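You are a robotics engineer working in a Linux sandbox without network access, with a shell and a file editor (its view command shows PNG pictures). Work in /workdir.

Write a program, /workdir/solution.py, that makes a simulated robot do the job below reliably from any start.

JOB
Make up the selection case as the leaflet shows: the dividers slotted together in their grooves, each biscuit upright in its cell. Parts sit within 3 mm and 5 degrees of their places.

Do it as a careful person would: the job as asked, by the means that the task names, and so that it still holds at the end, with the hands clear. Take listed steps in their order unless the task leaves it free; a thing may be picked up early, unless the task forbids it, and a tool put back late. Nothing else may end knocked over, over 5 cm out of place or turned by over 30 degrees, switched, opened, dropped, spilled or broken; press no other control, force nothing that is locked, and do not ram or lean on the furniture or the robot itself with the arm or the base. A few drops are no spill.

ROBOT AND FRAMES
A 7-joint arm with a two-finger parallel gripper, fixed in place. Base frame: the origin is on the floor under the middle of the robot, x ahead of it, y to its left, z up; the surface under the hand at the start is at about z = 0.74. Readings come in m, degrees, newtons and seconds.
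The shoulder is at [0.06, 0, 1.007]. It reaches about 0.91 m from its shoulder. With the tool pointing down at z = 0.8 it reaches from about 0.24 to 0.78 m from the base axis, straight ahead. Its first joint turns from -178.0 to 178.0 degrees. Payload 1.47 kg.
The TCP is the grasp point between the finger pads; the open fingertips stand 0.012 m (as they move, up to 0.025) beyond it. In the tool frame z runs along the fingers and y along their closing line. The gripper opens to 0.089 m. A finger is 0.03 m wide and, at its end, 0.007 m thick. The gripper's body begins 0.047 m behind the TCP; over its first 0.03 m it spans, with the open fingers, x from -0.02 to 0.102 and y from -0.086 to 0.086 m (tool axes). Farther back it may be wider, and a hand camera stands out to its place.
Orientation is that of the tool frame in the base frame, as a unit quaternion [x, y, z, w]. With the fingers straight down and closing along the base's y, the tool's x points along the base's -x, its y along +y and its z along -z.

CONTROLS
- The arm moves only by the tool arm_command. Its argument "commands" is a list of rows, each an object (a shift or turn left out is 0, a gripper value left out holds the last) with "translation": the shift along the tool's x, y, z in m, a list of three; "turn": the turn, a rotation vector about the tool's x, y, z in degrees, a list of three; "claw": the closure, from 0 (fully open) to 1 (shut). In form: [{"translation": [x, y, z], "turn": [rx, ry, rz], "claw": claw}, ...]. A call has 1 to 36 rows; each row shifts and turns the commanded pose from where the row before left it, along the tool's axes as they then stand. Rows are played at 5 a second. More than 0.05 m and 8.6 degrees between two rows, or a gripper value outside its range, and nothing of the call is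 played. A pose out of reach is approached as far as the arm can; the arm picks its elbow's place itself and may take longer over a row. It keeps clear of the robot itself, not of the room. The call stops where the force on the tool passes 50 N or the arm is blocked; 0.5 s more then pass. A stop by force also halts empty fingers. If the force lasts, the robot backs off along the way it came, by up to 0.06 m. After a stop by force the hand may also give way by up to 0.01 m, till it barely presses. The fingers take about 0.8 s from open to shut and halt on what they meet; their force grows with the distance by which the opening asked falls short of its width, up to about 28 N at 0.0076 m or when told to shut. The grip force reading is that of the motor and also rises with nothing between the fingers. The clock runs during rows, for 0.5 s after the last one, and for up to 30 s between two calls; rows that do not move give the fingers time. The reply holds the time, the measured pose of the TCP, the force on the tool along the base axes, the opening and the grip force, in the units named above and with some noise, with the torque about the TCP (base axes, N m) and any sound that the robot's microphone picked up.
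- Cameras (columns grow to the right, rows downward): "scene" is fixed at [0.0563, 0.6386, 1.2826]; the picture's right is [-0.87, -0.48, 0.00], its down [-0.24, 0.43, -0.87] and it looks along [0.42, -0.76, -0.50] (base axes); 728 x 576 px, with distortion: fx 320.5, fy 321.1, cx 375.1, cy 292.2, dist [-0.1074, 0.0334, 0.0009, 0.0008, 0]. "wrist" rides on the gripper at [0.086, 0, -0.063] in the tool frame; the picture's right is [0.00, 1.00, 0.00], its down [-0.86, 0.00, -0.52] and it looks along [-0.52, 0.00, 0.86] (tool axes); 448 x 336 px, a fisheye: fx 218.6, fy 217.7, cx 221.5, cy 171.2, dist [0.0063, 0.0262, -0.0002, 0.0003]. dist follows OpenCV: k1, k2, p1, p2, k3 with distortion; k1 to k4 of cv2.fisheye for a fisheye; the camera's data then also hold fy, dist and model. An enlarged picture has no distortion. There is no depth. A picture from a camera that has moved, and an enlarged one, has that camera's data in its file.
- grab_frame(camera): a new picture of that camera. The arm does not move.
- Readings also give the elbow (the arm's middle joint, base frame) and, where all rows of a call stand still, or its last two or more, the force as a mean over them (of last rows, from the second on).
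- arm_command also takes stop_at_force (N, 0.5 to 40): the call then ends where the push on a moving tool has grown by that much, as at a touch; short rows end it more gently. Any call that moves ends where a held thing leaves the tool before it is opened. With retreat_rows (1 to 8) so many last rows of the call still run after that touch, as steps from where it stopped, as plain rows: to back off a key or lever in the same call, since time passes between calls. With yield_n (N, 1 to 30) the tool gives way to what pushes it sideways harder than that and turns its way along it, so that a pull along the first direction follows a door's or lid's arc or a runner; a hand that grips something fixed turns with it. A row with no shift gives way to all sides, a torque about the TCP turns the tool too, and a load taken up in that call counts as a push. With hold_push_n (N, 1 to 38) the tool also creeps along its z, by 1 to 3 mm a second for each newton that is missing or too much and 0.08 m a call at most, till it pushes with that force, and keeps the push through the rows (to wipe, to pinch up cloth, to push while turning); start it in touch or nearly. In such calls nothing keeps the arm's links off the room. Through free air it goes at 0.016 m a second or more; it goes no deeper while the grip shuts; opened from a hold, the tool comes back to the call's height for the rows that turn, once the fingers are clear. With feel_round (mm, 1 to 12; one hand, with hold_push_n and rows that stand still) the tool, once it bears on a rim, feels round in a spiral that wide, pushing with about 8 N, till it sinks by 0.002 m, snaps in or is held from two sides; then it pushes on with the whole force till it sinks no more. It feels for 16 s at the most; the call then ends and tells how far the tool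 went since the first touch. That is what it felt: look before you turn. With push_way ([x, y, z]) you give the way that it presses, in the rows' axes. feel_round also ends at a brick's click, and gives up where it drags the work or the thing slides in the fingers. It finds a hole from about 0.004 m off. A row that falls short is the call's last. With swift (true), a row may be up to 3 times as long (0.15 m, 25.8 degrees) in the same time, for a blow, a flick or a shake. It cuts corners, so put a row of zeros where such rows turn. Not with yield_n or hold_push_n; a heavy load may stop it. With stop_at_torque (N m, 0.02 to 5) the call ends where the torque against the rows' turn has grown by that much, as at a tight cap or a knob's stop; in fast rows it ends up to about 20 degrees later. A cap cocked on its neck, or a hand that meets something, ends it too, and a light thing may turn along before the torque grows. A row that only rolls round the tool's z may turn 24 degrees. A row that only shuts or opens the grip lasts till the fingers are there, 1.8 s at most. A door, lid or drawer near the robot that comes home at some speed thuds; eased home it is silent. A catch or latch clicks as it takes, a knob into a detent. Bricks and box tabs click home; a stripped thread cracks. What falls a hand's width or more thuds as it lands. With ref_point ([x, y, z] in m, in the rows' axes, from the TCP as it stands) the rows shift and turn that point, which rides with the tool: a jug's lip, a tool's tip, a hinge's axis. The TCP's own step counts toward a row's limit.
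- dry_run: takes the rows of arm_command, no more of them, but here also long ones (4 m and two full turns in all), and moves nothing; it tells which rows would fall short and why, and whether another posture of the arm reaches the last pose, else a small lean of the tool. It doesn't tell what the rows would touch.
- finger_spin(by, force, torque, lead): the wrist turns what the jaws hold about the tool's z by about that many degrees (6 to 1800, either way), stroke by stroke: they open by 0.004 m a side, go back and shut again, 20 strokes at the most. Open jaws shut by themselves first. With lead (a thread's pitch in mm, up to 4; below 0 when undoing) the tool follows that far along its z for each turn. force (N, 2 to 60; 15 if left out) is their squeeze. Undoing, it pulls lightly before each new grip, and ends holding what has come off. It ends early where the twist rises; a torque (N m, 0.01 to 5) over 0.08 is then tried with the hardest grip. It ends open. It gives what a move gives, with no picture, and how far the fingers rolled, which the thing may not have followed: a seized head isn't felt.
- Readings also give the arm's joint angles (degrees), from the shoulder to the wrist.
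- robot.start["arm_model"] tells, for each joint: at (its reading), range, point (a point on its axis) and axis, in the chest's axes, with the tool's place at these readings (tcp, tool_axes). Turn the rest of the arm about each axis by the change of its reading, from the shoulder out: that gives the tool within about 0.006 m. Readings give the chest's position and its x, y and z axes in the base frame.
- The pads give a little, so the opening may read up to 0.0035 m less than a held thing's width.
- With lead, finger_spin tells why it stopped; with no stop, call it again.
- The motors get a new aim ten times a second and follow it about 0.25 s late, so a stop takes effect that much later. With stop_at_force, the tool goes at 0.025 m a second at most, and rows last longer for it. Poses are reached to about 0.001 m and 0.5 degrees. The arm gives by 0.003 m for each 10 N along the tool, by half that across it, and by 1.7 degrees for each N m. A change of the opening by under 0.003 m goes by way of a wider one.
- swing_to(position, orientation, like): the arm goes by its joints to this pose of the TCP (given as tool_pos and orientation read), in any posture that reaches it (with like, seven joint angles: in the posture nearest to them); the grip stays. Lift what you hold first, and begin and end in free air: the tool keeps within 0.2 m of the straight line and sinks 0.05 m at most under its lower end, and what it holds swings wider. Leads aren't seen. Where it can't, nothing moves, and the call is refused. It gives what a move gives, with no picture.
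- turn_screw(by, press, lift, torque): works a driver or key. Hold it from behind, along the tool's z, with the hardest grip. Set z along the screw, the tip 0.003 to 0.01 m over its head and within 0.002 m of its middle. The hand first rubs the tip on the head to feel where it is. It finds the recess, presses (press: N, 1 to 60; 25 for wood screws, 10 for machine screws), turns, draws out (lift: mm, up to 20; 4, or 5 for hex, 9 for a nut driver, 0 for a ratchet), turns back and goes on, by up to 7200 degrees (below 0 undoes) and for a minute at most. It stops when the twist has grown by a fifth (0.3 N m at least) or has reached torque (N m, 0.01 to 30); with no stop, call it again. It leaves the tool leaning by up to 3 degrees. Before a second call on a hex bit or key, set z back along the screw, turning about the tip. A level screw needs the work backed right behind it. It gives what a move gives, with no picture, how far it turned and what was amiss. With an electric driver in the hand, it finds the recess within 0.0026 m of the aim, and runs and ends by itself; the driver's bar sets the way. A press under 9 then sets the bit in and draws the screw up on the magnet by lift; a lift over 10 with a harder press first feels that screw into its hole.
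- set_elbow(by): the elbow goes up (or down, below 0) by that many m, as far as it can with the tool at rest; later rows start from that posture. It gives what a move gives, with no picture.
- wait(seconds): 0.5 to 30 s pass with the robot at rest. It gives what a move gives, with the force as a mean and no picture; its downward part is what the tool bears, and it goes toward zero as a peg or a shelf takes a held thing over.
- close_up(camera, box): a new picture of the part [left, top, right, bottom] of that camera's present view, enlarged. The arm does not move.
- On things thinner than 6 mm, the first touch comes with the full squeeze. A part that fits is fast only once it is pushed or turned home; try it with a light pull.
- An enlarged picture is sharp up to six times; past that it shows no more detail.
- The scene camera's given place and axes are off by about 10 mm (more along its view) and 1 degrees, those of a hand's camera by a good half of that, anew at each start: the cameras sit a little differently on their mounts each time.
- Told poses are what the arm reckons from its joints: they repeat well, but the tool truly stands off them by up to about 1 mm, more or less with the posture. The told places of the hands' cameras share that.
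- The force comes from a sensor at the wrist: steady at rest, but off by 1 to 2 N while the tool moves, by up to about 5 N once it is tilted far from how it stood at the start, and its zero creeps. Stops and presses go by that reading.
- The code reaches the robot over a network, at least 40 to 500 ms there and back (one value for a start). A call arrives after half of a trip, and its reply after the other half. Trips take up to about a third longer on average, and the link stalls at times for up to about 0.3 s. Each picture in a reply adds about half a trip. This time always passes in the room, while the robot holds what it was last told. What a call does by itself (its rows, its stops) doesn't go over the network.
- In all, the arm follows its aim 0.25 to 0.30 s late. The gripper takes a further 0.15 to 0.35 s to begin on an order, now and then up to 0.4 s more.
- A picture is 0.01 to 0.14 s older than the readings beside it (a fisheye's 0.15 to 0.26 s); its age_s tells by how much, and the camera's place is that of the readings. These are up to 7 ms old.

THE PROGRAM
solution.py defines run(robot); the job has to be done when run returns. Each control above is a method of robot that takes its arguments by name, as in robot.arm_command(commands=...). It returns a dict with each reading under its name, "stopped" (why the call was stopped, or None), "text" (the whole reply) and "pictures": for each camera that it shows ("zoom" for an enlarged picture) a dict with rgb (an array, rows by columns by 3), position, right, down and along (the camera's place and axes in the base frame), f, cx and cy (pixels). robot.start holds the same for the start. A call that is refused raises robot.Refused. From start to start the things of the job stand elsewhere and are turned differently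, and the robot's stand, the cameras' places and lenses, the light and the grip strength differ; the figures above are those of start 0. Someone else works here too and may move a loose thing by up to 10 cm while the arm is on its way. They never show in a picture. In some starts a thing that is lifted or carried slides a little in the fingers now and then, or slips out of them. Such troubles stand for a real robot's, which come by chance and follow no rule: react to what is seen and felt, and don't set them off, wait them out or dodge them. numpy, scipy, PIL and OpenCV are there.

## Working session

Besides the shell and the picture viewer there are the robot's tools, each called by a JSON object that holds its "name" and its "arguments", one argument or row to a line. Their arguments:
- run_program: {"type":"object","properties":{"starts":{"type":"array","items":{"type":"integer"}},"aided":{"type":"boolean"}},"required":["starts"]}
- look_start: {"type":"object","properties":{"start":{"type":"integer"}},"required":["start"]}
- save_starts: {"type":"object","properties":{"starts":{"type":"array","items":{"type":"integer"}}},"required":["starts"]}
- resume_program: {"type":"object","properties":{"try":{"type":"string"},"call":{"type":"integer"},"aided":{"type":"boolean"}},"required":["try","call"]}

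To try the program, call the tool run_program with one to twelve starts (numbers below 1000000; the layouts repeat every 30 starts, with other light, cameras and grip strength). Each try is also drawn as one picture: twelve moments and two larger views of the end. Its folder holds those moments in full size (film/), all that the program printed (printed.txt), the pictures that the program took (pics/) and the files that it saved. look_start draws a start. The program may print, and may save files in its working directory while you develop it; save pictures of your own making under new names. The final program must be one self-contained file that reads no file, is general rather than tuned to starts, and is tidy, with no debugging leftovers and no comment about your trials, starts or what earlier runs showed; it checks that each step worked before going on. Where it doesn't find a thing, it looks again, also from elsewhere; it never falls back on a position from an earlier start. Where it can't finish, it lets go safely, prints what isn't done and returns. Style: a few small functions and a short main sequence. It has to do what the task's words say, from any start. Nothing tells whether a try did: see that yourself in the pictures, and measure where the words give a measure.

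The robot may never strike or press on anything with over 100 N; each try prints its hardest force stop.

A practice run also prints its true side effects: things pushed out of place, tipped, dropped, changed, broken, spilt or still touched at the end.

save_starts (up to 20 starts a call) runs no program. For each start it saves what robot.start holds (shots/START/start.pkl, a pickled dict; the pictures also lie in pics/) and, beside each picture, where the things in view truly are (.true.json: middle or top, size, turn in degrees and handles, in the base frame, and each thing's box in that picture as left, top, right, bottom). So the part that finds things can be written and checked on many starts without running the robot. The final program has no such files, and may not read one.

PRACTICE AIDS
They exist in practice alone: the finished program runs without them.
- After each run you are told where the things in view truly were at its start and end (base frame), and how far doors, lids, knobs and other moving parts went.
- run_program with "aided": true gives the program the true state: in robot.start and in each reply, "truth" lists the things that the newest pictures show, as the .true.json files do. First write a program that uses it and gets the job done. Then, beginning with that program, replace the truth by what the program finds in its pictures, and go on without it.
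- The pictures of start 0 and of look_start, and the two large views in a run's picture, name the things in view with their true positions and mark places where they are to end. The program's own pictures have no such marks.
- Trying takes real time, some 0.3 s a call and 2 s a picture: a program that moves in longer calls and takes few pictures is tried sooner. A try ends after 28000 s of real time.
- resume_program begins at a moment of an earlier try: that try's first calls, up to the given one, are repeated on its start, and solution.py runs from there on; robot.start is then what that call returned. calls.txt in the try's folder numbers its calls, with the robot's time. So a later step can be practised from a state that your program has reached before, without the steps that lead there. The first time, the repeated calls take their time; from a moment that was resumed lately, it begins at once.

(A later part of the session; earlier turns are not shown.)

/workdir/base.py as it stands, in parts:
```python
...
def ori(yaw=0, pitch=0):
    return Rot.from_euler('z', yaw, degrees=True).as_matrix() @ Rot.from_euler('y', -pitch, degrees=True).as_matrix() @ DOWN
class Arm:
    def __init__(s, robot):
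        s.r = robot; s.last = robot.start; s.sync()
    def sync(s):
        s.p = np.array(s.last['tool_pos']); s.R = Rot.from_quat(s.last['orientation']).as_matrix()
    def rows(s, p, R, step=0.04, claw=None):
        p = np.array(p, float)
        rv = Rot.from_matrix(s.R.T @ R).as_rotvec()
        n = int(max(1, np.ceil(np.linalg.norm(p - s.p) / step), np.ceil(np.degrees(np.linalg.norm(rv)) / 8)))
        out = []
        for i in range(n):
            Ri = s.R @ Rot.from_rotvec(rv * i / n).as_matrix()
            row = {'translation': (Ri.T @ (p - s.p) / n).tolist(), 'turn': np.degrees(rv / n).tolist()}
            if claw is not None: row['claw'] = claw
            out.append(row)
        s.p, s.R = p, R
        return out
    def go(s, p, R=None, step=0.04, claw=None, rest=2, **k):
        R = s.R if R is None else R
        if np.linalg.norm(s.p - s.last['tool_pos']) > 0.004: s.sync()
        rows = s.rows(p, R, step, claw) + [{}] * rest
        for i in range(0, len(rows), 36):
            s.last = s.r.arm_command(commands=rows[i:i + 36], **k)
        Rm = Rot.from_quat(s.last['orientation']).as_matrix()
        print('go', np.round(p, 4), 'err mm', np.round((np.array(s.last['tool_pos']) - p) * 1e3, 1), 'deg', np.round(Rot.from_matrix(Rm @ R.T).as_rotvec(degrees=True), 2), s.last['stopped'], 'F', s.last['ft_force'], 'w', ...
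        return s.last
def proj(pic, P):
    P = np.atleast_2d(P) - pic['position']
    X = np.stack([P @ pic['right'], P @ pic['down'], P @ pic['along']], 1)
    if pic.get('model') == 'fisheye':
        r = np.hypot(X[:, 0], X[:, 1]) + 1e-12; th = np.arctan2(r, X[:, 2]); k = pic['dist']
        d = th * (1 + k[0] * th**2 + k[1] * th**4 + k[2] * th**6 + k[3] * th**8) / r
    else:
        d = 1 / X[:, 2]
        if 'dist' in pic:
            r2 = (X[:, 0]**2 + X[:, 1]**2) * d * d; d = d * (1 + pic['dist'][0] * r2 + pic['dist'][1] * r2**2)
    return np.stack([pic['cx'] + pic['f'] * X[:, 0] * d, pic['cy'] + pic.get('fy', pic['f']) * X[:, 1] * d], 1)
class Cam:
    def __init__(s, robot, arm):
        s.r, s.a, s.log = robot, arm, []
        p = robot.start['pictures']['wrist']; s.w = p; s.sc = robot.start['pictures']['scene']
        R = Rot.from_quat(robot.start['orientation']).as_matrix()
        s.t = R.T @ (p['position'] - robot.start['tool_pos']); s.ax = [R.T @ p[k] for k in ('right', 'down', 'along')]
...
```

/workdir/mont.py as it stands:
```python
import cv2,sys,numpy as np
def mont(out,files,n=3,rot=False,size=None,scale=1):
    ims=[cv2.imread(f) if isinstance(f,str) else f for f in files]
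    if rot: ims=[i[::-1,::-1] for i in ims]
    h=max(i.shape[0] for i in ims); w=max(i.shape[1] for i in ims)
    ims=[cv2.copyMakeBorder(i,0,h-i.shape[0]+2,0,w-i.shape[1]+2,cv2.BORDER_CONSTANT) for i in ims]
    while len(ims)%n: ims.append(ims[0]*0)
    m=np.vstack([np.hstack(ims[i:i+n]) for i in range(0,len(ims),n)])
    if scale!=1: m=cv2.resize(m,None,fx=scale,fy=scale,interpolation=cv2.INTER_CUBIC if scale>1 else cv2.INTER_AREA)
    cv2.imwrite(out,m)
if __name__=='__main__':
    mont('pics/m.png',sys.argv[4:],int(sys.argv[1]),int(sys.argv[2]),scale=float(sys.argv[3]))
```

View /workdir/pics/m.png

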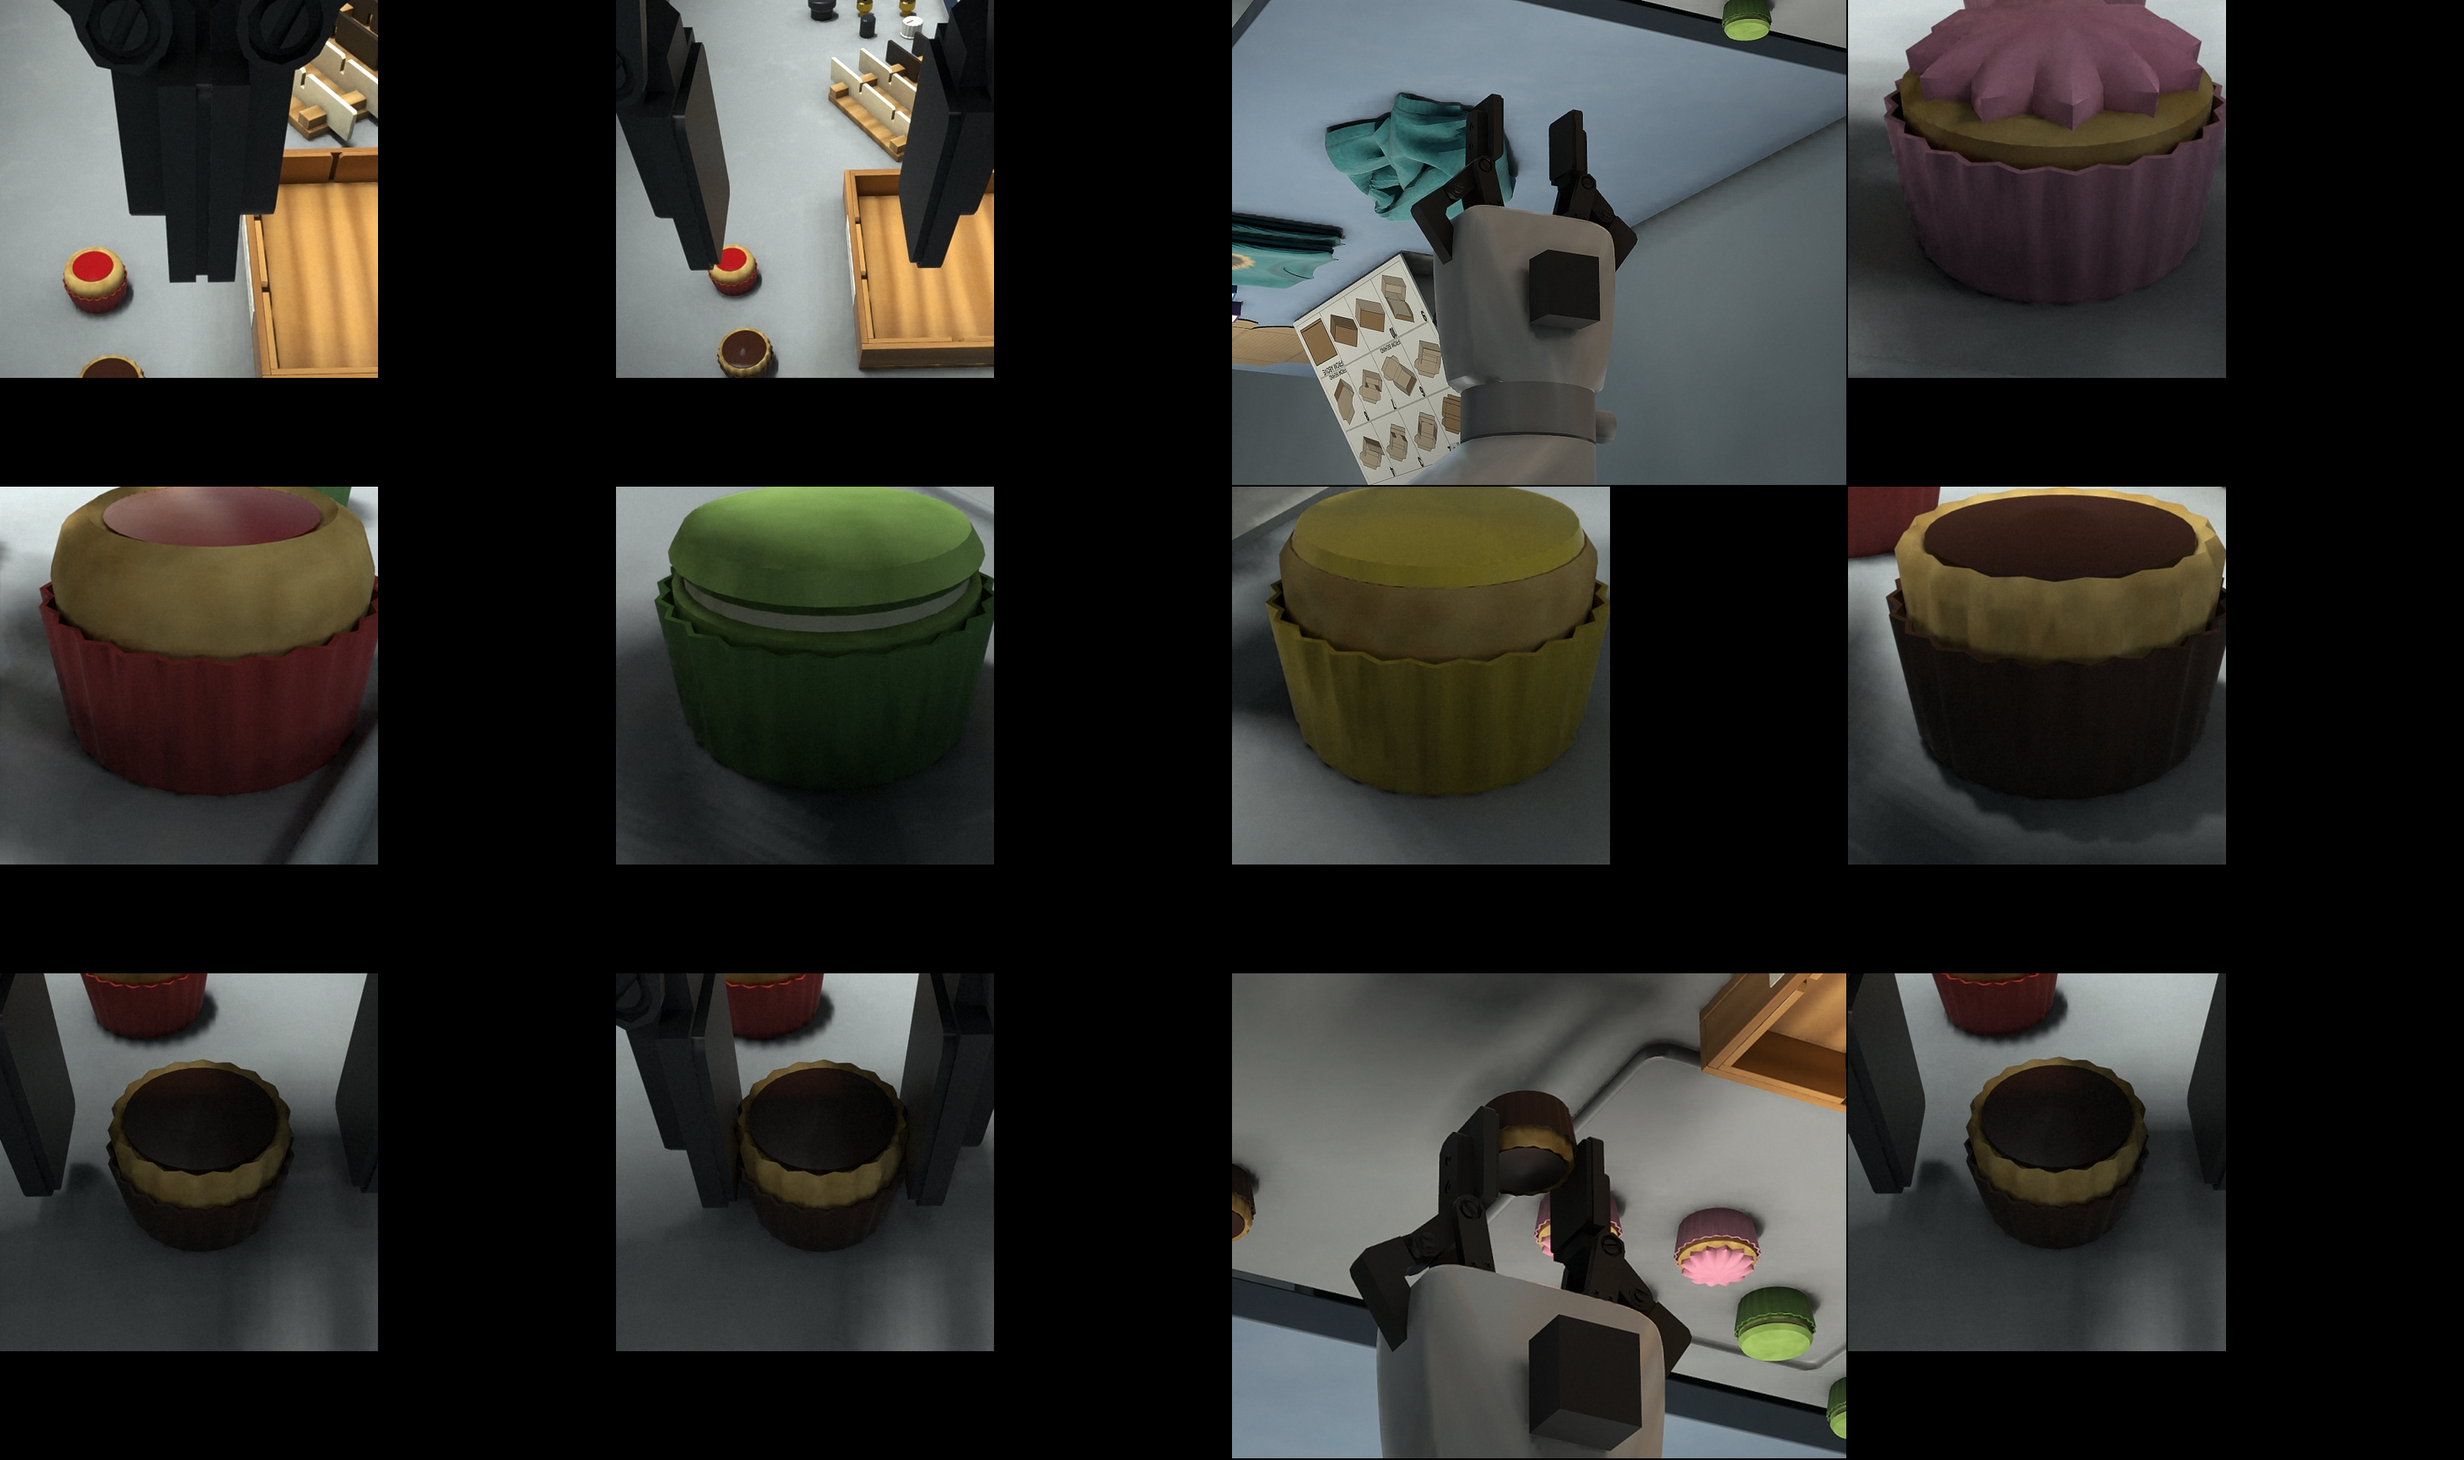

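```bash
cd /workdir; cat > geo.py <<'E'
from base import *
from scipy.optimize import least_squares
from scipy.ndimage import map_coordinates, gaussian_filter1d
from mont import mont
L=pickle.load(open('runs/004_start4/log.pkl','rb')); L3=[r['pictures'].get('zoom') for r in pickle.load(open('runs/003_start4/log.pkl','rb'))][1:6]
L5=pickle.load(open('runs/005_start4/log.pkl','rb'))
def cor(p,c):
    A=np.stack([p['right'],p['down'],p['along']],1); B=A@Rot.from_rotvec(c[3:6]).as_matrix()
    return dict(p,position=p['position']+A@c[:3],right=B[:,0],down=B[:,1],along=B[:,2],f=p['f']*(1+c[6]),fy=p.get('fy',p['f'])*(1+c[6]))
def edges(x,p):
    R=Rot.from_euler('z',x[2]).as_matrix(); C=np.array([x[0],x[1],0.74]); P=[];T=[]
    for k in range(4):
        n=R@[np.cos(k*np.pi/2),np.sin(k*np.pi/2),0]; t=np.array([-n[1],n[0],0])
        z=0.03 if (p['position']-C)@n<0.1 else 0
        for s in np.linspace(-0.095,0.095,60): P.append(C+0.1*n+s*t+[0,0,z]);T.append(t)
    return np.array(P),np.array(T)
pics=[L[1],L[3],L[4],L[5],L[7],L3[0],L3[1],L3[2],L5[0],L5[1]]
x=np.r_[0.583,0.085,np.radians(-89),np.zeros(7)]
for rng in (0.008,0.004,0.002,0.001):
    obs=[]
    for p in pics:
        q=cor(p,x[3:]); P,T=edges(x,p); uv=proj(q,P); t=proj(q,P+1e-4*T)-uv; t/=np.linalg.norm(t,axis=1)[:,None]; n=np.c_[-t[:,1],t[:,0]]
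        d=(P-q['position'])@q['along']; ok=(d>0.02)&(uv.min(1)>8)&(uv.max(1)<440)
        r=max(4,rng*q['f']/np.median(d[ok])); s=np.arange(-r,r,0.25)
        im=p['rgb'].astype(float); F=im[...,0]-im[...,2]
        S=uv[:,None]+s[None,:,None]*n[:,None]; g=-gaussian_filter1d(map_coordinates(F,[S[...,1],S[...,0]],order=1,mode='nearest'),5,axis=1,order=1)
        k=g.argmax(1); ok&=g.max(1)>1.5
        obs.append((ok,(uv+s[k][:,None]*n)[ok],n[ok],d[ok]/q['f']*1e3))
    def res(x,sp=False):
        o=[((proj(cor(p,x[3:]),edges(x,p)[0][ok])-e)*n).sum(1)*w for p,(ok,e,n,w) in zip(pics,obs)]
        return o if sp else np.r_[np.concatenate(o),x[9]*100]
    x=least_squares(res,x,loss='soft_l1',f_scale=0.2,x_scale=1e-3).x
print(x.round(5),np.degrees(x[[2,6,7,8]]),[(len(r),np.abs(r).mean().round(2)) for r in res(x,True)])
c=x[3:]; C=np.array([x[0],x[1],0.74]); R=Rot.from_euler('z',x[2]+np.pi/2).as_matrix()
def plane(p,O,U,V,ur,vr,n=560):
    sc=n/(ur[1]-ur[0]); u,v=np.meshgrid(ur[0]+np.arange(n)/sc,vr[1]-np.arange(int((vr[1]-vr[0])*sc))/sc)
    uv=proj(cor(p,c),O+1e-3*(u.reshape(-1,1)*U+v.reshape(-1,1)*V)).reshape(*u.shape,2).astype('f')
    im=cv2.remap(p['rgb'][...,::-1].copy(),uv[...,0],uv[...,1],1); im=(255*(im/255)**0.6).astype('uint8'); o=im.copy()
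    st=5 if ur[1]-ur[0]<90 else 20
    for a in range(-200,200,st):
        cv2.line(o,(int((a-ur[0])*sc),0),(int((a-ur[0])*sc),999),(255,0,0)); cv2.line(o,(0,int((vr[1]-a)*sc)),(999,int((vr[1]-a)*sc)),(255,0,0))
    im=cv2.addWeighted(im,.7,o,.3,0)
    for a in range(-200,200,st):
        cv2.putText(im,str(a),(int((a-ur[0])*sc),12),0,.4,(0,255,255)); cv2.putText(im,str(a),(0,int((vr[1]-a)*sc)),0,.4,(0,255,255))
    return im
X,Y,Z=R.T
D=np.array([0.523,0.304,0.74]); n=np.array([np.cos(np.radians(30)),.5,0]); u=np.array([-n[1],n[0],0])
def tool(p): return np.array(p['read']['tool_pos']),Rot.from_quat(p['read']['orientation']).as_matrix()
t0,R0=tool(L5[0]); t1,R1=tool(L5[9])
o=[plane(L[3],C+0.09*X,Y,Z,(10,50),(0,35)),plane(L[7],C+0.03*Z,Y,X,(10,50),(-110,-75)),plane(L[4],C+0.03*Z,Y,X,(70,110),(75,110)),
plane(L[10],D-0.002*n,u,Z,(10,50),(0,35)),plane(L[11],D-0.002*n,u,Z,(60,100),(0,35)),plane(L[9],D-0.002*n,u,Z,(-100,100),(-60,100)),
plane(L5[0],t0+0.015*R0[:,0],R0[:,1],-R0[:,2],(-25,25),(-30,14)),plane(L5[9],t1+0.015*R1[:,0],R1[:,1],-R1[:,2],(-35,35),(-40,20)),plane(L5[7],np.array([0.4,-0.012,0.74]),ori(70)[:,1],Z,(-25,25),(-8,36))]
mont('pics/m.png',o)
E
python3 geo.py
```

```text
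[ 0.58368  0.08849 -1.55089  0.00432 -0.00551  0.00151 -0.00097  0.01598  0.00824 -0.00816] [-88.85929347  -0.05542497   0.91553753   0.47211719] [(240, np.float64(0.18)), (16, np.float64(0.03)), (24, np.float64(0.08)), (19, np.float64(0.33)), (12, np.float64(0.26)), (150, np.float64(0.15)), (70, np.float64(0.26)), (52, np.float64(0.35)), (57, np.float64(0.13)), (83, np.float64(0.34))]
```

View /workdir/pics/m.png

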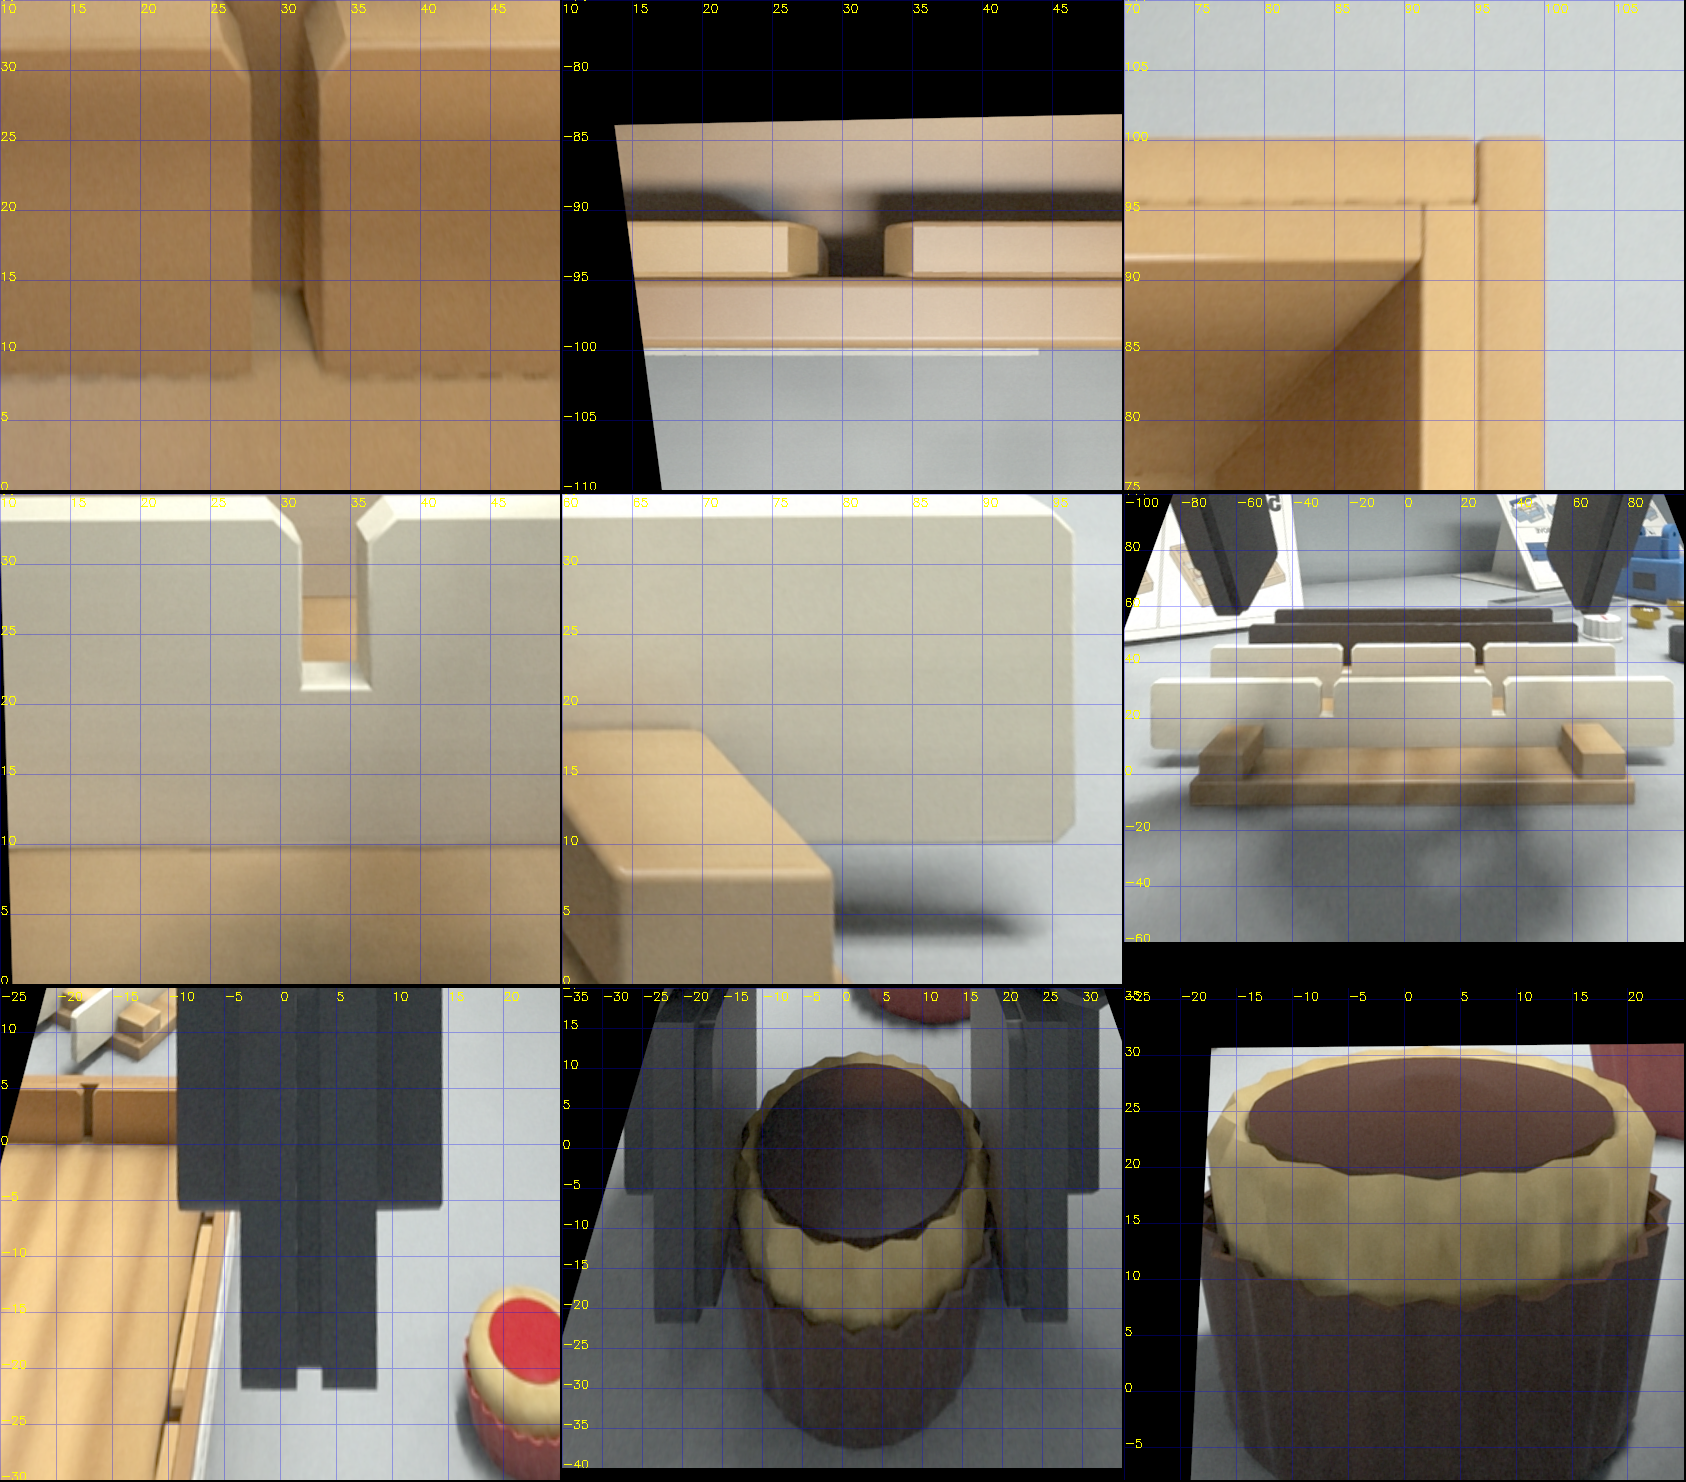

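```bash
cd /workdir; sed -i "s/^        print('go'/        if s.loud: print('go'/; s/^class Arm:/class Arm:\n    loud = False/" base.py; cat base.py > solution.py; cat >> solution.py <<'E'
def run(robot):
    a = Arm(robot); c = Cam(robot, a)
    def claw(w, n=1):
        t = a.last['time_s']
        a.last = r = robot.arm_command(commands=[{'claw': 1 - w / 0.089}] + [{}] * (n - 1)); return w, r['gripper_width'], r['grasp_force'], round(r['time_s'] - t, 1)
    q = Rot.from_matrix(ori(90)).as_quat().tolist()
    a.last = robot.swing_to(position=[0.45, -0.1, 0.98], orientation=q, like=[-10, 0, 0, 100, 0, 70, 80]); a.sync()
    for B in ([0.511, -0.17, 0.744], [0.649, -0.211, 0.744], [0.4, -0.012, 0.74]):
        B = np.array(B); a.go(B + [0, 0, 0.1], claw=0.4)
        for h in (25, 22, 19, 16, 13, 8):
            a.go(B + [0, 0, 0.0237 + h / 1e3], step=0.02); print(h, claw(0.034)); claw(0.052)
        if B[0] < 0.5:
            for w in (0.037, 0.042, 0.037, 0.043, 0.038, 0.037, 0.036, 0.040, 0.044, 0.052): print(claw(w))
        a.go(B + [0, 0, 0.1])
    a.loud = True
    D = np.array([0.523, 0.304, 0.7823])
    a.go(D + [0, 0, 0.06], ori(120), claw=0.72); a.go(D, step=0.02); print(claw(0))
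    a.go(D + [-0.006, -0.003, 0], step=0.001, stop_at_force=6); a.sync(); claw(0.024); a.go(D + [0, 0, 0.1])
    a.go([0.6, -0.2, 0.9], ori(160)); 
    d = np.array([np.cos(np.radians(-20)), np.sin(np.radians(-20)), 0])
    for r in (0.8, 0.85, 0.87, 0.88, 0.89, 0.9):
        a.go(np.array([0.06, 0, 0.85]) + r * d, ori(160, -50))
    a.sync(); a.go([0.6, -0.2, 0.9], ori(160))
    a.go([0.583, 0.085, 0.9], ori(90), claw=1); a.go([0.583, 0.085, 0.78]); a.go([0.44, 0.085, 0.78], step=0.01); a.go([0.44, 0.085, 0.9])
E
```

```text
(no output)
```

{"name": "run_program", "arguments": {
  "starts": [4],
  "aided": true
}}

```text
start 4: the program ran to its end; ended at 140 s after 89 calls; force stops 0; side effects: none; picture: runs/006_start4/film.png
truly, at the start (base frame, m): selection case middle [0.583, 0.085, 0.755], turned -89.0 degrees; cream divider middle [0.523, 0.304, 0.76], turned -60.0 degrees; cream divider middle [0.558, 0.324, 0.76], turned -60.0 degrees; black divider middle [0.593, 0.344, 0.76], turned -60.0 degrees; black divider middle [0.627, 0.364, 0.76], turned -60.0 degrees; iced gem middle [0.581, -0.158, 0.757], turned 78.0 degrees; chocolate cup middle [0.349, -0.233, 0.754], turned 18.0 degrees; pistachio macaron middle [0.649, -0.211, 0.757], turned 101.0 degrees; jam drop middle [0.57, -0.24, 0.757], turned 124.0 degrees; lemon round middle [0.764, -0.16, 0.754], turned 139.0 degrees; jam drop middle [0.383, 0.074, 0.754], turned 130.0 degrees; pistachio macaron middle [0.753, -0.279, 0.754], turned -117.0 degrees; chocolate cup middle [0.4, -0.012, 0.754], turned 108.0 degrees; iced gem middle [0.511, -0.17, 0.757], turned -15.0 degrees; baking tray middle [0.593, -0.152, 0.744], turned -90.0 degrees; selection leaflet middle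 [0.846, 0.111, 0.873], turned -89.0 degrees
truly, at the end (base frame, m): selection case middle [0.518, 0.083, 0.755], turned -90.0 degrees; cream divider middle [0.517, 0.302, 0.76], turned -60.0 degrees; cream divider middle [0.553, 0.322, 0.76], turned -60.0 degrees; black divider middle [0.588, 0.342, 0.76], turned -60.0 degrees; black divider middle [0.623, 0.361, 0.76], turned -60.0 degrees; iced gem middle [0.581, -0.158, 0.757], turned 78.0 degrees; chocolate cup middle [0.349, -0.233, 0.754], turned 18.0 degrees; pistachio macaron middle [0.641, -0.135, 0.757], turned 101.0 degrees; jam drop middle [0.57, -0.24, 0.757], turned 124.0 degrees; lemon round middle [0.764, -0.16, 0.754], turned 139.0 degrees; jam drop middle [0.383, 0.074, 0.754], turned 130.0 degrees; chocolate cup middle [0.398, -0.012, 0.754], turned 107.0 degrees; iced gem middle [0.512, -0.17, 0.757], turned -14.0 degrees; divider rack middle [0.57, 0.332, 0.748], turned -60.0 degrees; baking tray middle [0.593, -0.152, 0.744], turned -90.0 degrees; selection leaflet middle [0.846, 0.111, 0.873], turned -89.0 degrees
0251 0.1 [11.6, 26.4, 24.4, 106.1, -14.2, 50.3, 103.0] t 105.5
go [0.523  0.304  0.7823] err mm [ 1.5 -0.3 -1.4] deg [-0.27 -0.24 -0.16] None F [-0.5, 0.0, -0.3] w 0.0251 0.2 [13.6, 32.5, 21.5, 107.6, -17.2, 42.9, 105.0] t 107.4
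(0, 0.0041, 25.4, 1.5)
go [0.517  0.301  0.7823] err mm [ 1.  -0.2 -1.5] deg [-0.27 -0.24 -0.16] None F [0.3, -0.1, -0.2] w 0.0041 25.8 [13.3, 31.4, 21.6, 109.5, -17.1, 42.1, 105.1] t 111.3
go [0.523  0.304  0.8823] err mm [ 0.4 -0.1 -0.4] deg [0. 0. 0.] None F [-0.1, -0.5, 0.2] w 0.024 0.0 [12.0, 22.5, 24.1, 104.1, -11.3, 55.6, 101.1] t 114.2
go [ 0.6 -0.2  0.9] err mm [ 0.5 -0.4 -1.6] deg [ 0.04  0.23 -0.17] None F [0.1, -0.2, -0.2] w 0.024 0.0 [-31.0, 24.5, 12.6, 96.6, -6.0, 59.7, 3.7] t 117.9
go [ 0.8118 -0.2736  0.85  ] err mm [ 0.2  0.8 -2.3] deg [0.18 0.27 0.11] None F [-0.8, 0.9, -1.8] w 0.024 0.1 [-21.9, 53.6, 0.4, 81.4, -13.5, -4.8, 12.1] t 120.4
go [ 0.8587 -0.2907  0.85  ] err mm [ 1.2  0.7 -2.8] deg [0.18 0.27 0.11] None F [-1.1, 0.7, -1.6] w 0.024 0.0 [-23.1, 65.6, 4.2, 59.2, -12.8, 5.8, 9.0] t 121.8
go [ 0.8775 -0.2976  0.85  ] err mm [ 0.5  0.8 -2.5] deg [0.18 0.27 0.11] None F [-1.1, 0.4, -1.8] w 0.024 0.0 [-23.0, 72.6, 5.8, 46.0, -12.1, 12.1, 6.8] t 123.1
go [ 0.8869 -0.301   0.85  ] err mm [ 0.8  0.8 -2.8] deg [0.19 0.37 0.1 ] None F [-0.8, 0.6, -1.7] w 0.024 0.1 [-22.4, 79.2, 6.9, 33.7, -11.3, 17.7, 4.8] t 124.4
go [ 0.8963 -0.3044  0.85  ] err mm [-6.   2.7 -2.3] deg [0.18 0.27 0.11] None F [-1.9, 0.8, -1.3] w 0.024 0.1 [-21.3, 85.6, 6.2, 21.7, -8.4, 23.1, 2.4] t 125.4
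go [ 0.9057 -0.3078  0.85  ] err mm [-15.3   6.1  -2.4] deg [0.18 0.27 0.11] None F [-1.2, 0.3, -1.4] w 0.024 0.0 [-21.3, 85.6, 6.2, 21.8, -8.5, 23.1, 2.5] t 126.3
go [ 0.6 -0.2  0.9] err mm [-0.2  0.5 -0.4] deg [-0.11  0.02 -0.15] None F [0.0, -0.4, -0.4] w 0.024 0.0 [-29.3, 23.9, 10.7, 97.1, -5.2, 59.5, 3.3] t 129.2
go [0.583 0.085 0.9  ] err mm [ 0.4  0.4 -0.9] deg [ 0.    0.16 -0.16] None F [0.0, -0.6, -0.6] w 0.0 22.5 [-3.5, 15.8, 13.9, 109.0, -4.5, 55.8, 102.6] t 132.1
go [0.583 0.085 0.78 ] err mm [ 0.5  0.3 -1. ] deg [ 0.    0.16 -0.08] None F [-0.3, -0.5, 0.1] w 0.0 22.7 [-1.3, 27.5, 11.1, 114.1, -8.0, 39.2, 104.9] t 133.8
go [0.44  0.085 0.78 ] err mm [ 1.2  0.  -0.6] deg [ 0.    0.16 -0.08] None F [0.7, -0.9, -0.5] w 0.0 22.6 [-1.1, 6.7, 13.3, 145.5, -3.2, 28.1, 105.1] t 137.8
go [0.44  0.085 0.9  ] err mm [ 1.1  0.7 -0.9] deg [ 0.    0.16 -0.08] None F [-0.5, -0.6, -0.4] w 0.0 22.0 [-1.0, -10.1, 13.4, 139.4, 3.1, 50.5, 100.4] t 139.5
```

```bash
cd /workdir; R=$(ls -d runs/*/ | tail -1); cut -c1-260 $R/printed.txt | head -34
```

```text
25 (0.034, 0.034, 0.1, 1.3)
22 (0.034, 0.0365, 5.3, 1.6)
19 (0.034, 0.0375, 8.4, 1.5)
16 (0.034, 0.0392, 13.6, 1.9)
13 (0.034, 0.0397, 14.3, 1.5)
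8 (0.034, 0.0397, 13.4, 1.3)
25 (0.034, 0.0343, 0.1, 1.3)
22 (0.034, 0.0343, 0.1, 1.3)
19 (0.034, 0.0343, 0.1, 1.3)
16 (0.034, 0.0343, 0.0, 1.6)
13 (0.034, 0.0343, 0.0, 1.5)
8 (0.034, 0.0343, 0.1, 1.5)
25 (0.034, 0.0335, 1.0, 1.3)
22 (0.034, 0.0373, 6.8, 1.2)
19 (0.034, 0.0383, 10.8, 1.4)
16 (0.034, 0.04, 15.0, 1.3)
13 (0.034, 0.04, 13.8, 1.3)
8 (0.034, 0.04, 12.5, 1.3)
(0.037, 0.04, 4.5, 1.3)
(0.042, 0.0424, 0.1, 1.4)
(0.037, 0.04, 5.9, 1.1)
(0.043, 0.0432, 0.1, 1.4)
(0.038, 0.0405, 3.6, 1.8)
(0.037, 0.04, 7.1, 1.3)
(0.036, 0.04, 8.2, 1.5)
(0.04, 0.0405, 1.3, 1.7)
(0.044, 0.044, 0.1, 1.4)
(0.052, 0.0521, 0.1, 1.3)
go [0.523  0.304  0.8423] err mm [ 1.1  0.2 -1.4] deg [-0.27 -0.24 -0.16] None F [-0.5, -0.2, -0.1] w 0.0251 0.1 [11.6, 26.4, 24.4, 106.1, -14.2, 50.3, 103.0] t 105.5
go [0.523  0.304  0.7823] err mm [ 1.5 -0.3 -1.4] deg [-0.27 -0.24 -0.16] None F [-0.5, 0.0, -0.3] w 0.0251 0.2 [13.6, 32.5, 21.5, 107.6, -17.2, 42.9, 105.0] t 107.4
(0, 0.0041, 25.4, 1.5)
go [0.517  0.301  0.7823] err mm [ 1.  -0.2 -1.5] deg [-0.27 -0.24 -0.16] None F [0.3, -0.1, -0.2] w 0.0041 25.8 [13.3, 31.4, 21.6, 109.5, -17.1, 42.1, 105.1] t 111.3
go [0.523  0.304  0.8823] err mm [ 0.4 -0.1 -0.4] deg [0. 0. 0.] None F [-0.1, -0.5, 0.2] w 0.024 0.0 [12.0, 22.5, 24.1, 104.1, -11.3, 55.6, 101.1] t 114.2
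go [ 0.6 -0.2  0.9] err mm [ 0.5 -0.4 -1.6] deg [ 0.04  0.23 -0.17] None F [0.1, -0.2, -0.2] w 0.024 0.0 [-31.0, 24.5, 12.6, 96.6, -6.0, 59.7, 3.7] t 117.9
```

```bash
cd /workdir; cat > aided.py <<'E'
import numpy as np, cv2, pickle
from scipy.spatial.transform import Rotation as Rot
np.set_printoptions(suppress=True, linewidth=200, precision=4)
FLIP = np.diag([1.0, -1.0, -1.0]); SH = np.array([0.06, 0, 1.007]); UP = np.array([0, 0, 1.0, 0, 0, 0])
def rot(p): return Rot.from_euler('ZXY', [p[3], p[5], -p[4]], degrees=True).as_matrix() @ FLIP
def wrap(a, m=360): return (a + m / 2) % m - m / 2
def unit(a): return np.array([np.cos(np.radians(a)), np.sin(np.radians(a)), 0])
def slack(p):
    z = rot(p)[:, 2]; d = p[:3] - 0.2468 * z - SH; a = d @ z
    return 0.6488 - np.hypot(a, np.linalg.norm(d - a * z) - 0.076)
def az(p): return np.degrees(np.arctan2(p[1], p[0] - 0.06))
def at(G, reach, h, lean=0, roll=0):
    p = np.r_[G, wrap(h), lean, roll]; p[:3] -= reach * rot(p)[:, 2]; return p
def proj(pic, P):
    P = np.atleast_2d(P) - pic['position']
    X = np.stack([P @ pic['right'], P @ pic['down'], P @ pic['along']], 1)
    r = np.hypot(X[:, 0], X[:, 1]) + 1e-12; th = np.arctan2(r, X[:, 2]); k = pic['dist']
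    d = th * (1 + k[0] * th**2 + k[1] * th**4 + k[2] * th**6 + k[3] * th**8) / r
    return np.stack([pic['cx'] + pic['f'] * X[:, 0] * d, pic['cy'] + pic['fy'] * X[:, 1] * d], 1)
class Lost(Exception): pass
class Arm:
    def __init__(s, robot): s.r = robot; s.last = robot.start; s.log = []; s.truth = []
    @property
    def pose(s):
        e = Rot.from_matrix(Rot.from_quat(s.last['orientation']).as_matrix() @ FLIP).as_euler('ZXY', degrees=True)
        return np.r_[s.last['tool_pos'], e[0], -e[2], e[1]]
    def move(s, *goals, step=0.04, width=None, **k):
        way = [s.pose]
        for g in goals:
            d = g - way[-1]; n = int(max(np.linalg.norm(d[:3]) / step, np.linalg.norm(d[3:]) / 7.5)) + 1
            way += list(np.linspace(way[-1], g, n + 1)[1:])
        rows = [{'translation': (rot(a).T @ (b - a)[:3]).tolist(), 'turn': Rot.from_matrix(rot(a).T @ rot(b)).as_rotvec(degrees=True).tolist()} for a, b in zip(way, way[1:])] + [{}] * 2
        if width is not None: rows[0]['claw'] = 1 - width / 0.089
        for i in range(0, len(rows), 36):
            s.last = s.r.arm_command(commands=rows[i:i + 36], **k)
            if 'sound' in s.last['text'] or 'thud' in s.last['text']: print('SOUND', s.last['text'][-200:])
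            if s.last['stopped']:
                if 'as was asked' not in s.last['stopped']:
                    print('STOP', s.last['time_s'], s.last['stopped'], s.pose, s.last['gripper_width'], s.last['grasp_force']); raise Lost()
                return True
    def settle(s, g):
        e = []
        for i in range(4):
            s.move(g, step=0.02); d = s.pose - g; e.append(round(np.linalg.norm(d[:3]) * 1e3, 1))
            if np.abs(d[:3]).max() < 0.0004 and np.abs(d[3:]).max() < 0.2: break
        return np.array(e)
    def grip(s, w):
        s.last = s.r.arm_command(commands=[{'claw': 1 - w / 0.089}]); return s.last['gripper_width'], s.last['grasp_force']
    def look(s, tag, P=None):
        if P is None: r = s.r.grab_frame(camera='wrist'); p = r['pictures']['wrist']; s.truth = r['truth']
        else:
            w = s.r.start['pictures']['wrist']; R0 = Rot.from_quat(s.r.start['orientation']).as_matrix(); R = rot(s.pose) @ R0.T
            uv = proj(dict(w, position=s.pose[:3] + R @ (w['position'] - s.r.start['tool_pos']), **{k: R @ w[k] for k in ('right', 'down', 'along')}), P)
            box = np.clip(np.r_[uv.min(0) - 20, uv.max(0) + 20], 0, [448, 336, 448, 336])
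            r = s.r.close_up(camera='wrist', box=box.astype(int).tolist()); p = r['pictures']['zoom']; p['box'] = box
        s.log.append(dict(p, rgb=cv2.imencode('.png', p['rgb'])[1], tag=tag, pose=s.pose, width=s.last['gripper_width'], truth=r.get('truth'), time=s.last['time_s'], joints=s.last['joint angles']))
    def near(s, name, p):
        return min((t for t in s.truth if t['name'] == name), key=lambda t: np.linalg.norm(np.array(t['centre'][:2]) - p[:2]))
    def travel(s, g, **k):
        a = s.pose; z = max(a[2], g[2], 0.825); a[2] = z; b = g.copy(); b[2] = z
        x = min(a[0], b[0], 0.62); m1 = a.copy(); m2 = b.copy(); m1[0] = m2[0] = x; m1[4] = m2[4] = 0
        s.move(*([a, m1, m2, b, g] if max(a[0], b[0]) > 0.65 else [a, b, g]), **k)
    def inhand(s, name):
        t = s.near(name, s.pose); return (rot(s.pose).T @ (t['centre'] - s.pose[:3]) * 1e3).round(1), 'tilt', t['tilt'], 'yaw', round(wrap(t['yaw'] - s.pose[3], 180)), s.last['gripper_width'], s.last['grasp_force']
def cost(p): return abs(p[4]) + 6 * abs(p[5]) + 0.02 * abs(abs(p[3]) - 90) + 1e4 * max(0, 0.006 - min(slack(p), slack(p + 0.045 * UP))) + 1e3 * (abs(p[3] - az(p)) > 140)
def corners(C): return np.array([C['centre'] + 0.1414 * unit(C['yaw'] + 45 + 90 * k) + [0, 0, 0.015] for k in range(4)])
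def ball(c, r): return c + r * np.r_[np.eye(3), -np.eye(3)]
def survey(a):
    T = []
    for y in (-0.17, 0.11, 0.40):
        a.travel(np.array([0.6, y, 1.02, 90, 15, 0]), width=0.089); a.look('survey')
        T += [t for t in a.truth if not any(t['centre'] == u['centre'] for u in T)]
    return T
def run(robot):
    a = Arm(robot)
    a.last = robot.swing_to(position=[0.5, -0.1, 1.02], orientation=Rot.from_matrix(rot([0, 0, 0, 90, 0, 0])).as_quat().tolist(), like=[-12, 0, 0, 105, 0, 70, -102])
    T = survey(a); C = [t for t in T if t['name'] == 'selection case'][0]
    print([t for t in T if 'leaflet' in t['name']])
    for h, z in ((90, 0.92), (0, 0.97), (-90, 0.90)):
        g = min((np.r_[np.array(C['centre'][:2]) - [dx, 0], z, h, l, 0] for l in range(0, 30, 5) for dx in (0, 0.03, 0.06)), key=cost)
        a.move(g, width=0.089 if h else 0.0); a.look('cal'); a.look('calz', corners(C))
        if h >= 0: a.look('fing', a.pose[:3] + np.array([[0.015, y, z] for y in (-1, 1) for z in (-0.015, 0.025)]) * [1, a.last['gripper_width'] / 2 + 0.012, 1] @ rot(a.pose).T)
    def find(name, t, plan, width):
        for i in range(4):
            g = plan(t); a.travel(g + 0.04 * UP, width=width); a.look('hover ' + name); n = a.near(name, np.array(t['centre']))
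            moved = np.linalg.norm(np.array(n['centre']) - t['centre']); t = n
            if moved < 0.003: return t, plan(t)
            print('MOVED', name, moved, a.last['time_s'], t['centre'])
    def carry(name, place):
        nonlocal C
        for i in range(4):
            a.travel(place(C) + 0.04 * UP); a.look('carry ' + name); n = a.near('selection case', a.pose); print('  carried', *a.inhand(name))
            moved = np.linalg.norm(np.array(n['centre']) - C['centre']); C = n
            if moved < 0.004: return place(C)
            print('MOVED case', moved, a.last['time_s'])
    def lost(name):
        a.r.wait(seconds=1); a.move(a.pose + 0.1 * UP, width=0.089); a.look('lost'); print('LOST', name, a.near(name, a.pose))
    for name, turn, side in (('cream divider', 0, 1), ('cream divider', 0, -1), ('black divider', 90, 1), ('black divider', 90, -1)):
        try:
            t = [t for t in T if t['name'] == name][0]; T.remove(t)
            put = lambda C, l: min((at(np.r_[C['centre'][:2], 0.764] + side * 0.031 * unit(C['yaw'] + turn + 90), 0.016, C['yaw'] + turn + f, l) for f in (0, 180)), key=cost)
            t, g = find(name, t, lambda t: min((at(np.r_[t['centre'][:2], 0.766], 0.016, t['yaw'] + f, l, r) for f in (0, 180) for l in range(0, 36, 5) for r in (0, -3, 3)), key=lambda p: cost(p) + cost(put(C, p[4]))), 0.026)
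            a.look('hoverz ' + name, np.array([t['centre'] + e * 0.1 * unit(t['yaw']) for e in (-1, 1)]))
            a.move(g + 0.02 * UP); e = a.settle(g); print(name, g, round(slack(g), 3), e, a.grip(0), a.last['time_s'])
            a.move(g + 0.02 * UP, step=0.01)
            p = carry(name, lambda C: put(C, g[4])); a.look('carryz ' + name, corners(C))
            e = a.settle(p + 0.028 * UP); a.move(p - 0.002 * UP, step=0.003, stop_at_force=5); print('  down', e, (a.pose - p)[:3] * 1e3, a.last['ft_force'])
            a.grip(0.02); a.move(p + 0.045 * UP, step=0.02); a.look('after ' + name); t = a.near(name, p); C = a.near('selection case', p); print('  ', t['foot_top_z'], t['tilt'])
        except Lost: lost(name)
    for name, i, j in (('lemon round', 0, 0), ('jam drop', -1, 0), ('jam drop', 1, 0), ('chocolate cup', 0, 1), ('chocolate cup', 0, -1), ('pistachio macaron', -1, 1), ('pistachio macaron', 1, -1), ('iced gem', 1, 1), ('iced gem', -1, -1)):
        try:
            t = [t for t in T if t['name'] == name][0]; T.remove(t)
            cell = lambda C: np.r_[C['centre'][:2], 0.746] + 0.062 * (i * unit(C['yaw']) + j * unit(C['yaw'] + 90))
            put = lambda C, l: min((at(cell(C) + [0, 0, 0.016], 0.0185, C['yaw'] + f, l) for f in (0, 90, 180, 270)), key=cost)
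            for k in range(2):
                t, g = find(name, t, lambda t: min((at(np.r_[t['centre'][:2], t['foot_top_z'][0] + 0.016], 0.0185, h, l) for h in range(-130, 131, 10) for l in range(0, 56, 5)), key=lambda p: cost(p) + cost(put(C, min(p[4], 20)))), 0.056)
                a.look('hoverz ' + name, ball(t['centre'], 0.025))
                a.move(g, step=0.02); print(name, g, round(slack(g), 3), a.grip(0.037), a.last['time_s'])
                if g[4] <= 20: break
                q = g.copy(); q[:2] = max(([x, y] for x in np.arange(0.55, 0.7, 0.01) for y in np.arange(-0.05, 0.051, 0.01) + [u for u in T if u['name'] == 'baking tray'][0]['centre'][1]), key=lambda p: min(np.hypot(*(np.array(u['centre'][:2]) - p)) for u in T if u['size'][0] < 0.05)); q[2] = max(q[2], 0.772)
                a.move(g + 0.04 * UP, q + 0.04 * UP); a.move(q - 0.005 * UP, step=0.003, stop_at_force=3); a.grip(0.056); a.move(q + 0.04 * UP); a.look('staged'); t = a.near(name, q); print('  staged', t)
            p = carry(name, lambda C: put(C, g[4])); a.look('carryz ' + name, ball(a.pose[:3] + 0.02 * rot(a.pose)[:, 2], 0.025))
            e = a.settle(p + 0.028 * UP); a.move(p - 0.003 * UP, step=0.003, stop_at_force=3); print('  down', e, (a.pose - p)[:3] * 1e3, a.last['ft_force'])
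            a.grip(0.044); a.move(p + 0.045 * UP, step=0.02); a.look('after ' + name); t = a.near(name, p); C = a.near('selection case', p); print('  ', (t['centre'] - cell(C)) * 1e3, t['tilt'])
        except Lost: lost(name)
    a.travel(np.r_[min(C['centre'][0], 0.68), C['centre'][1], 0.92, 90, 15, 0], width=0.089); a.look('end'); a.look('endz', corners(C))
    pickle.dump(a.log, open('log.pkl', 'wb'))
E
cp aided.py solution.py; df -h /workdir | tail -1
```

```text
/dev/vda        252G  1.5G   80G   2% /
```

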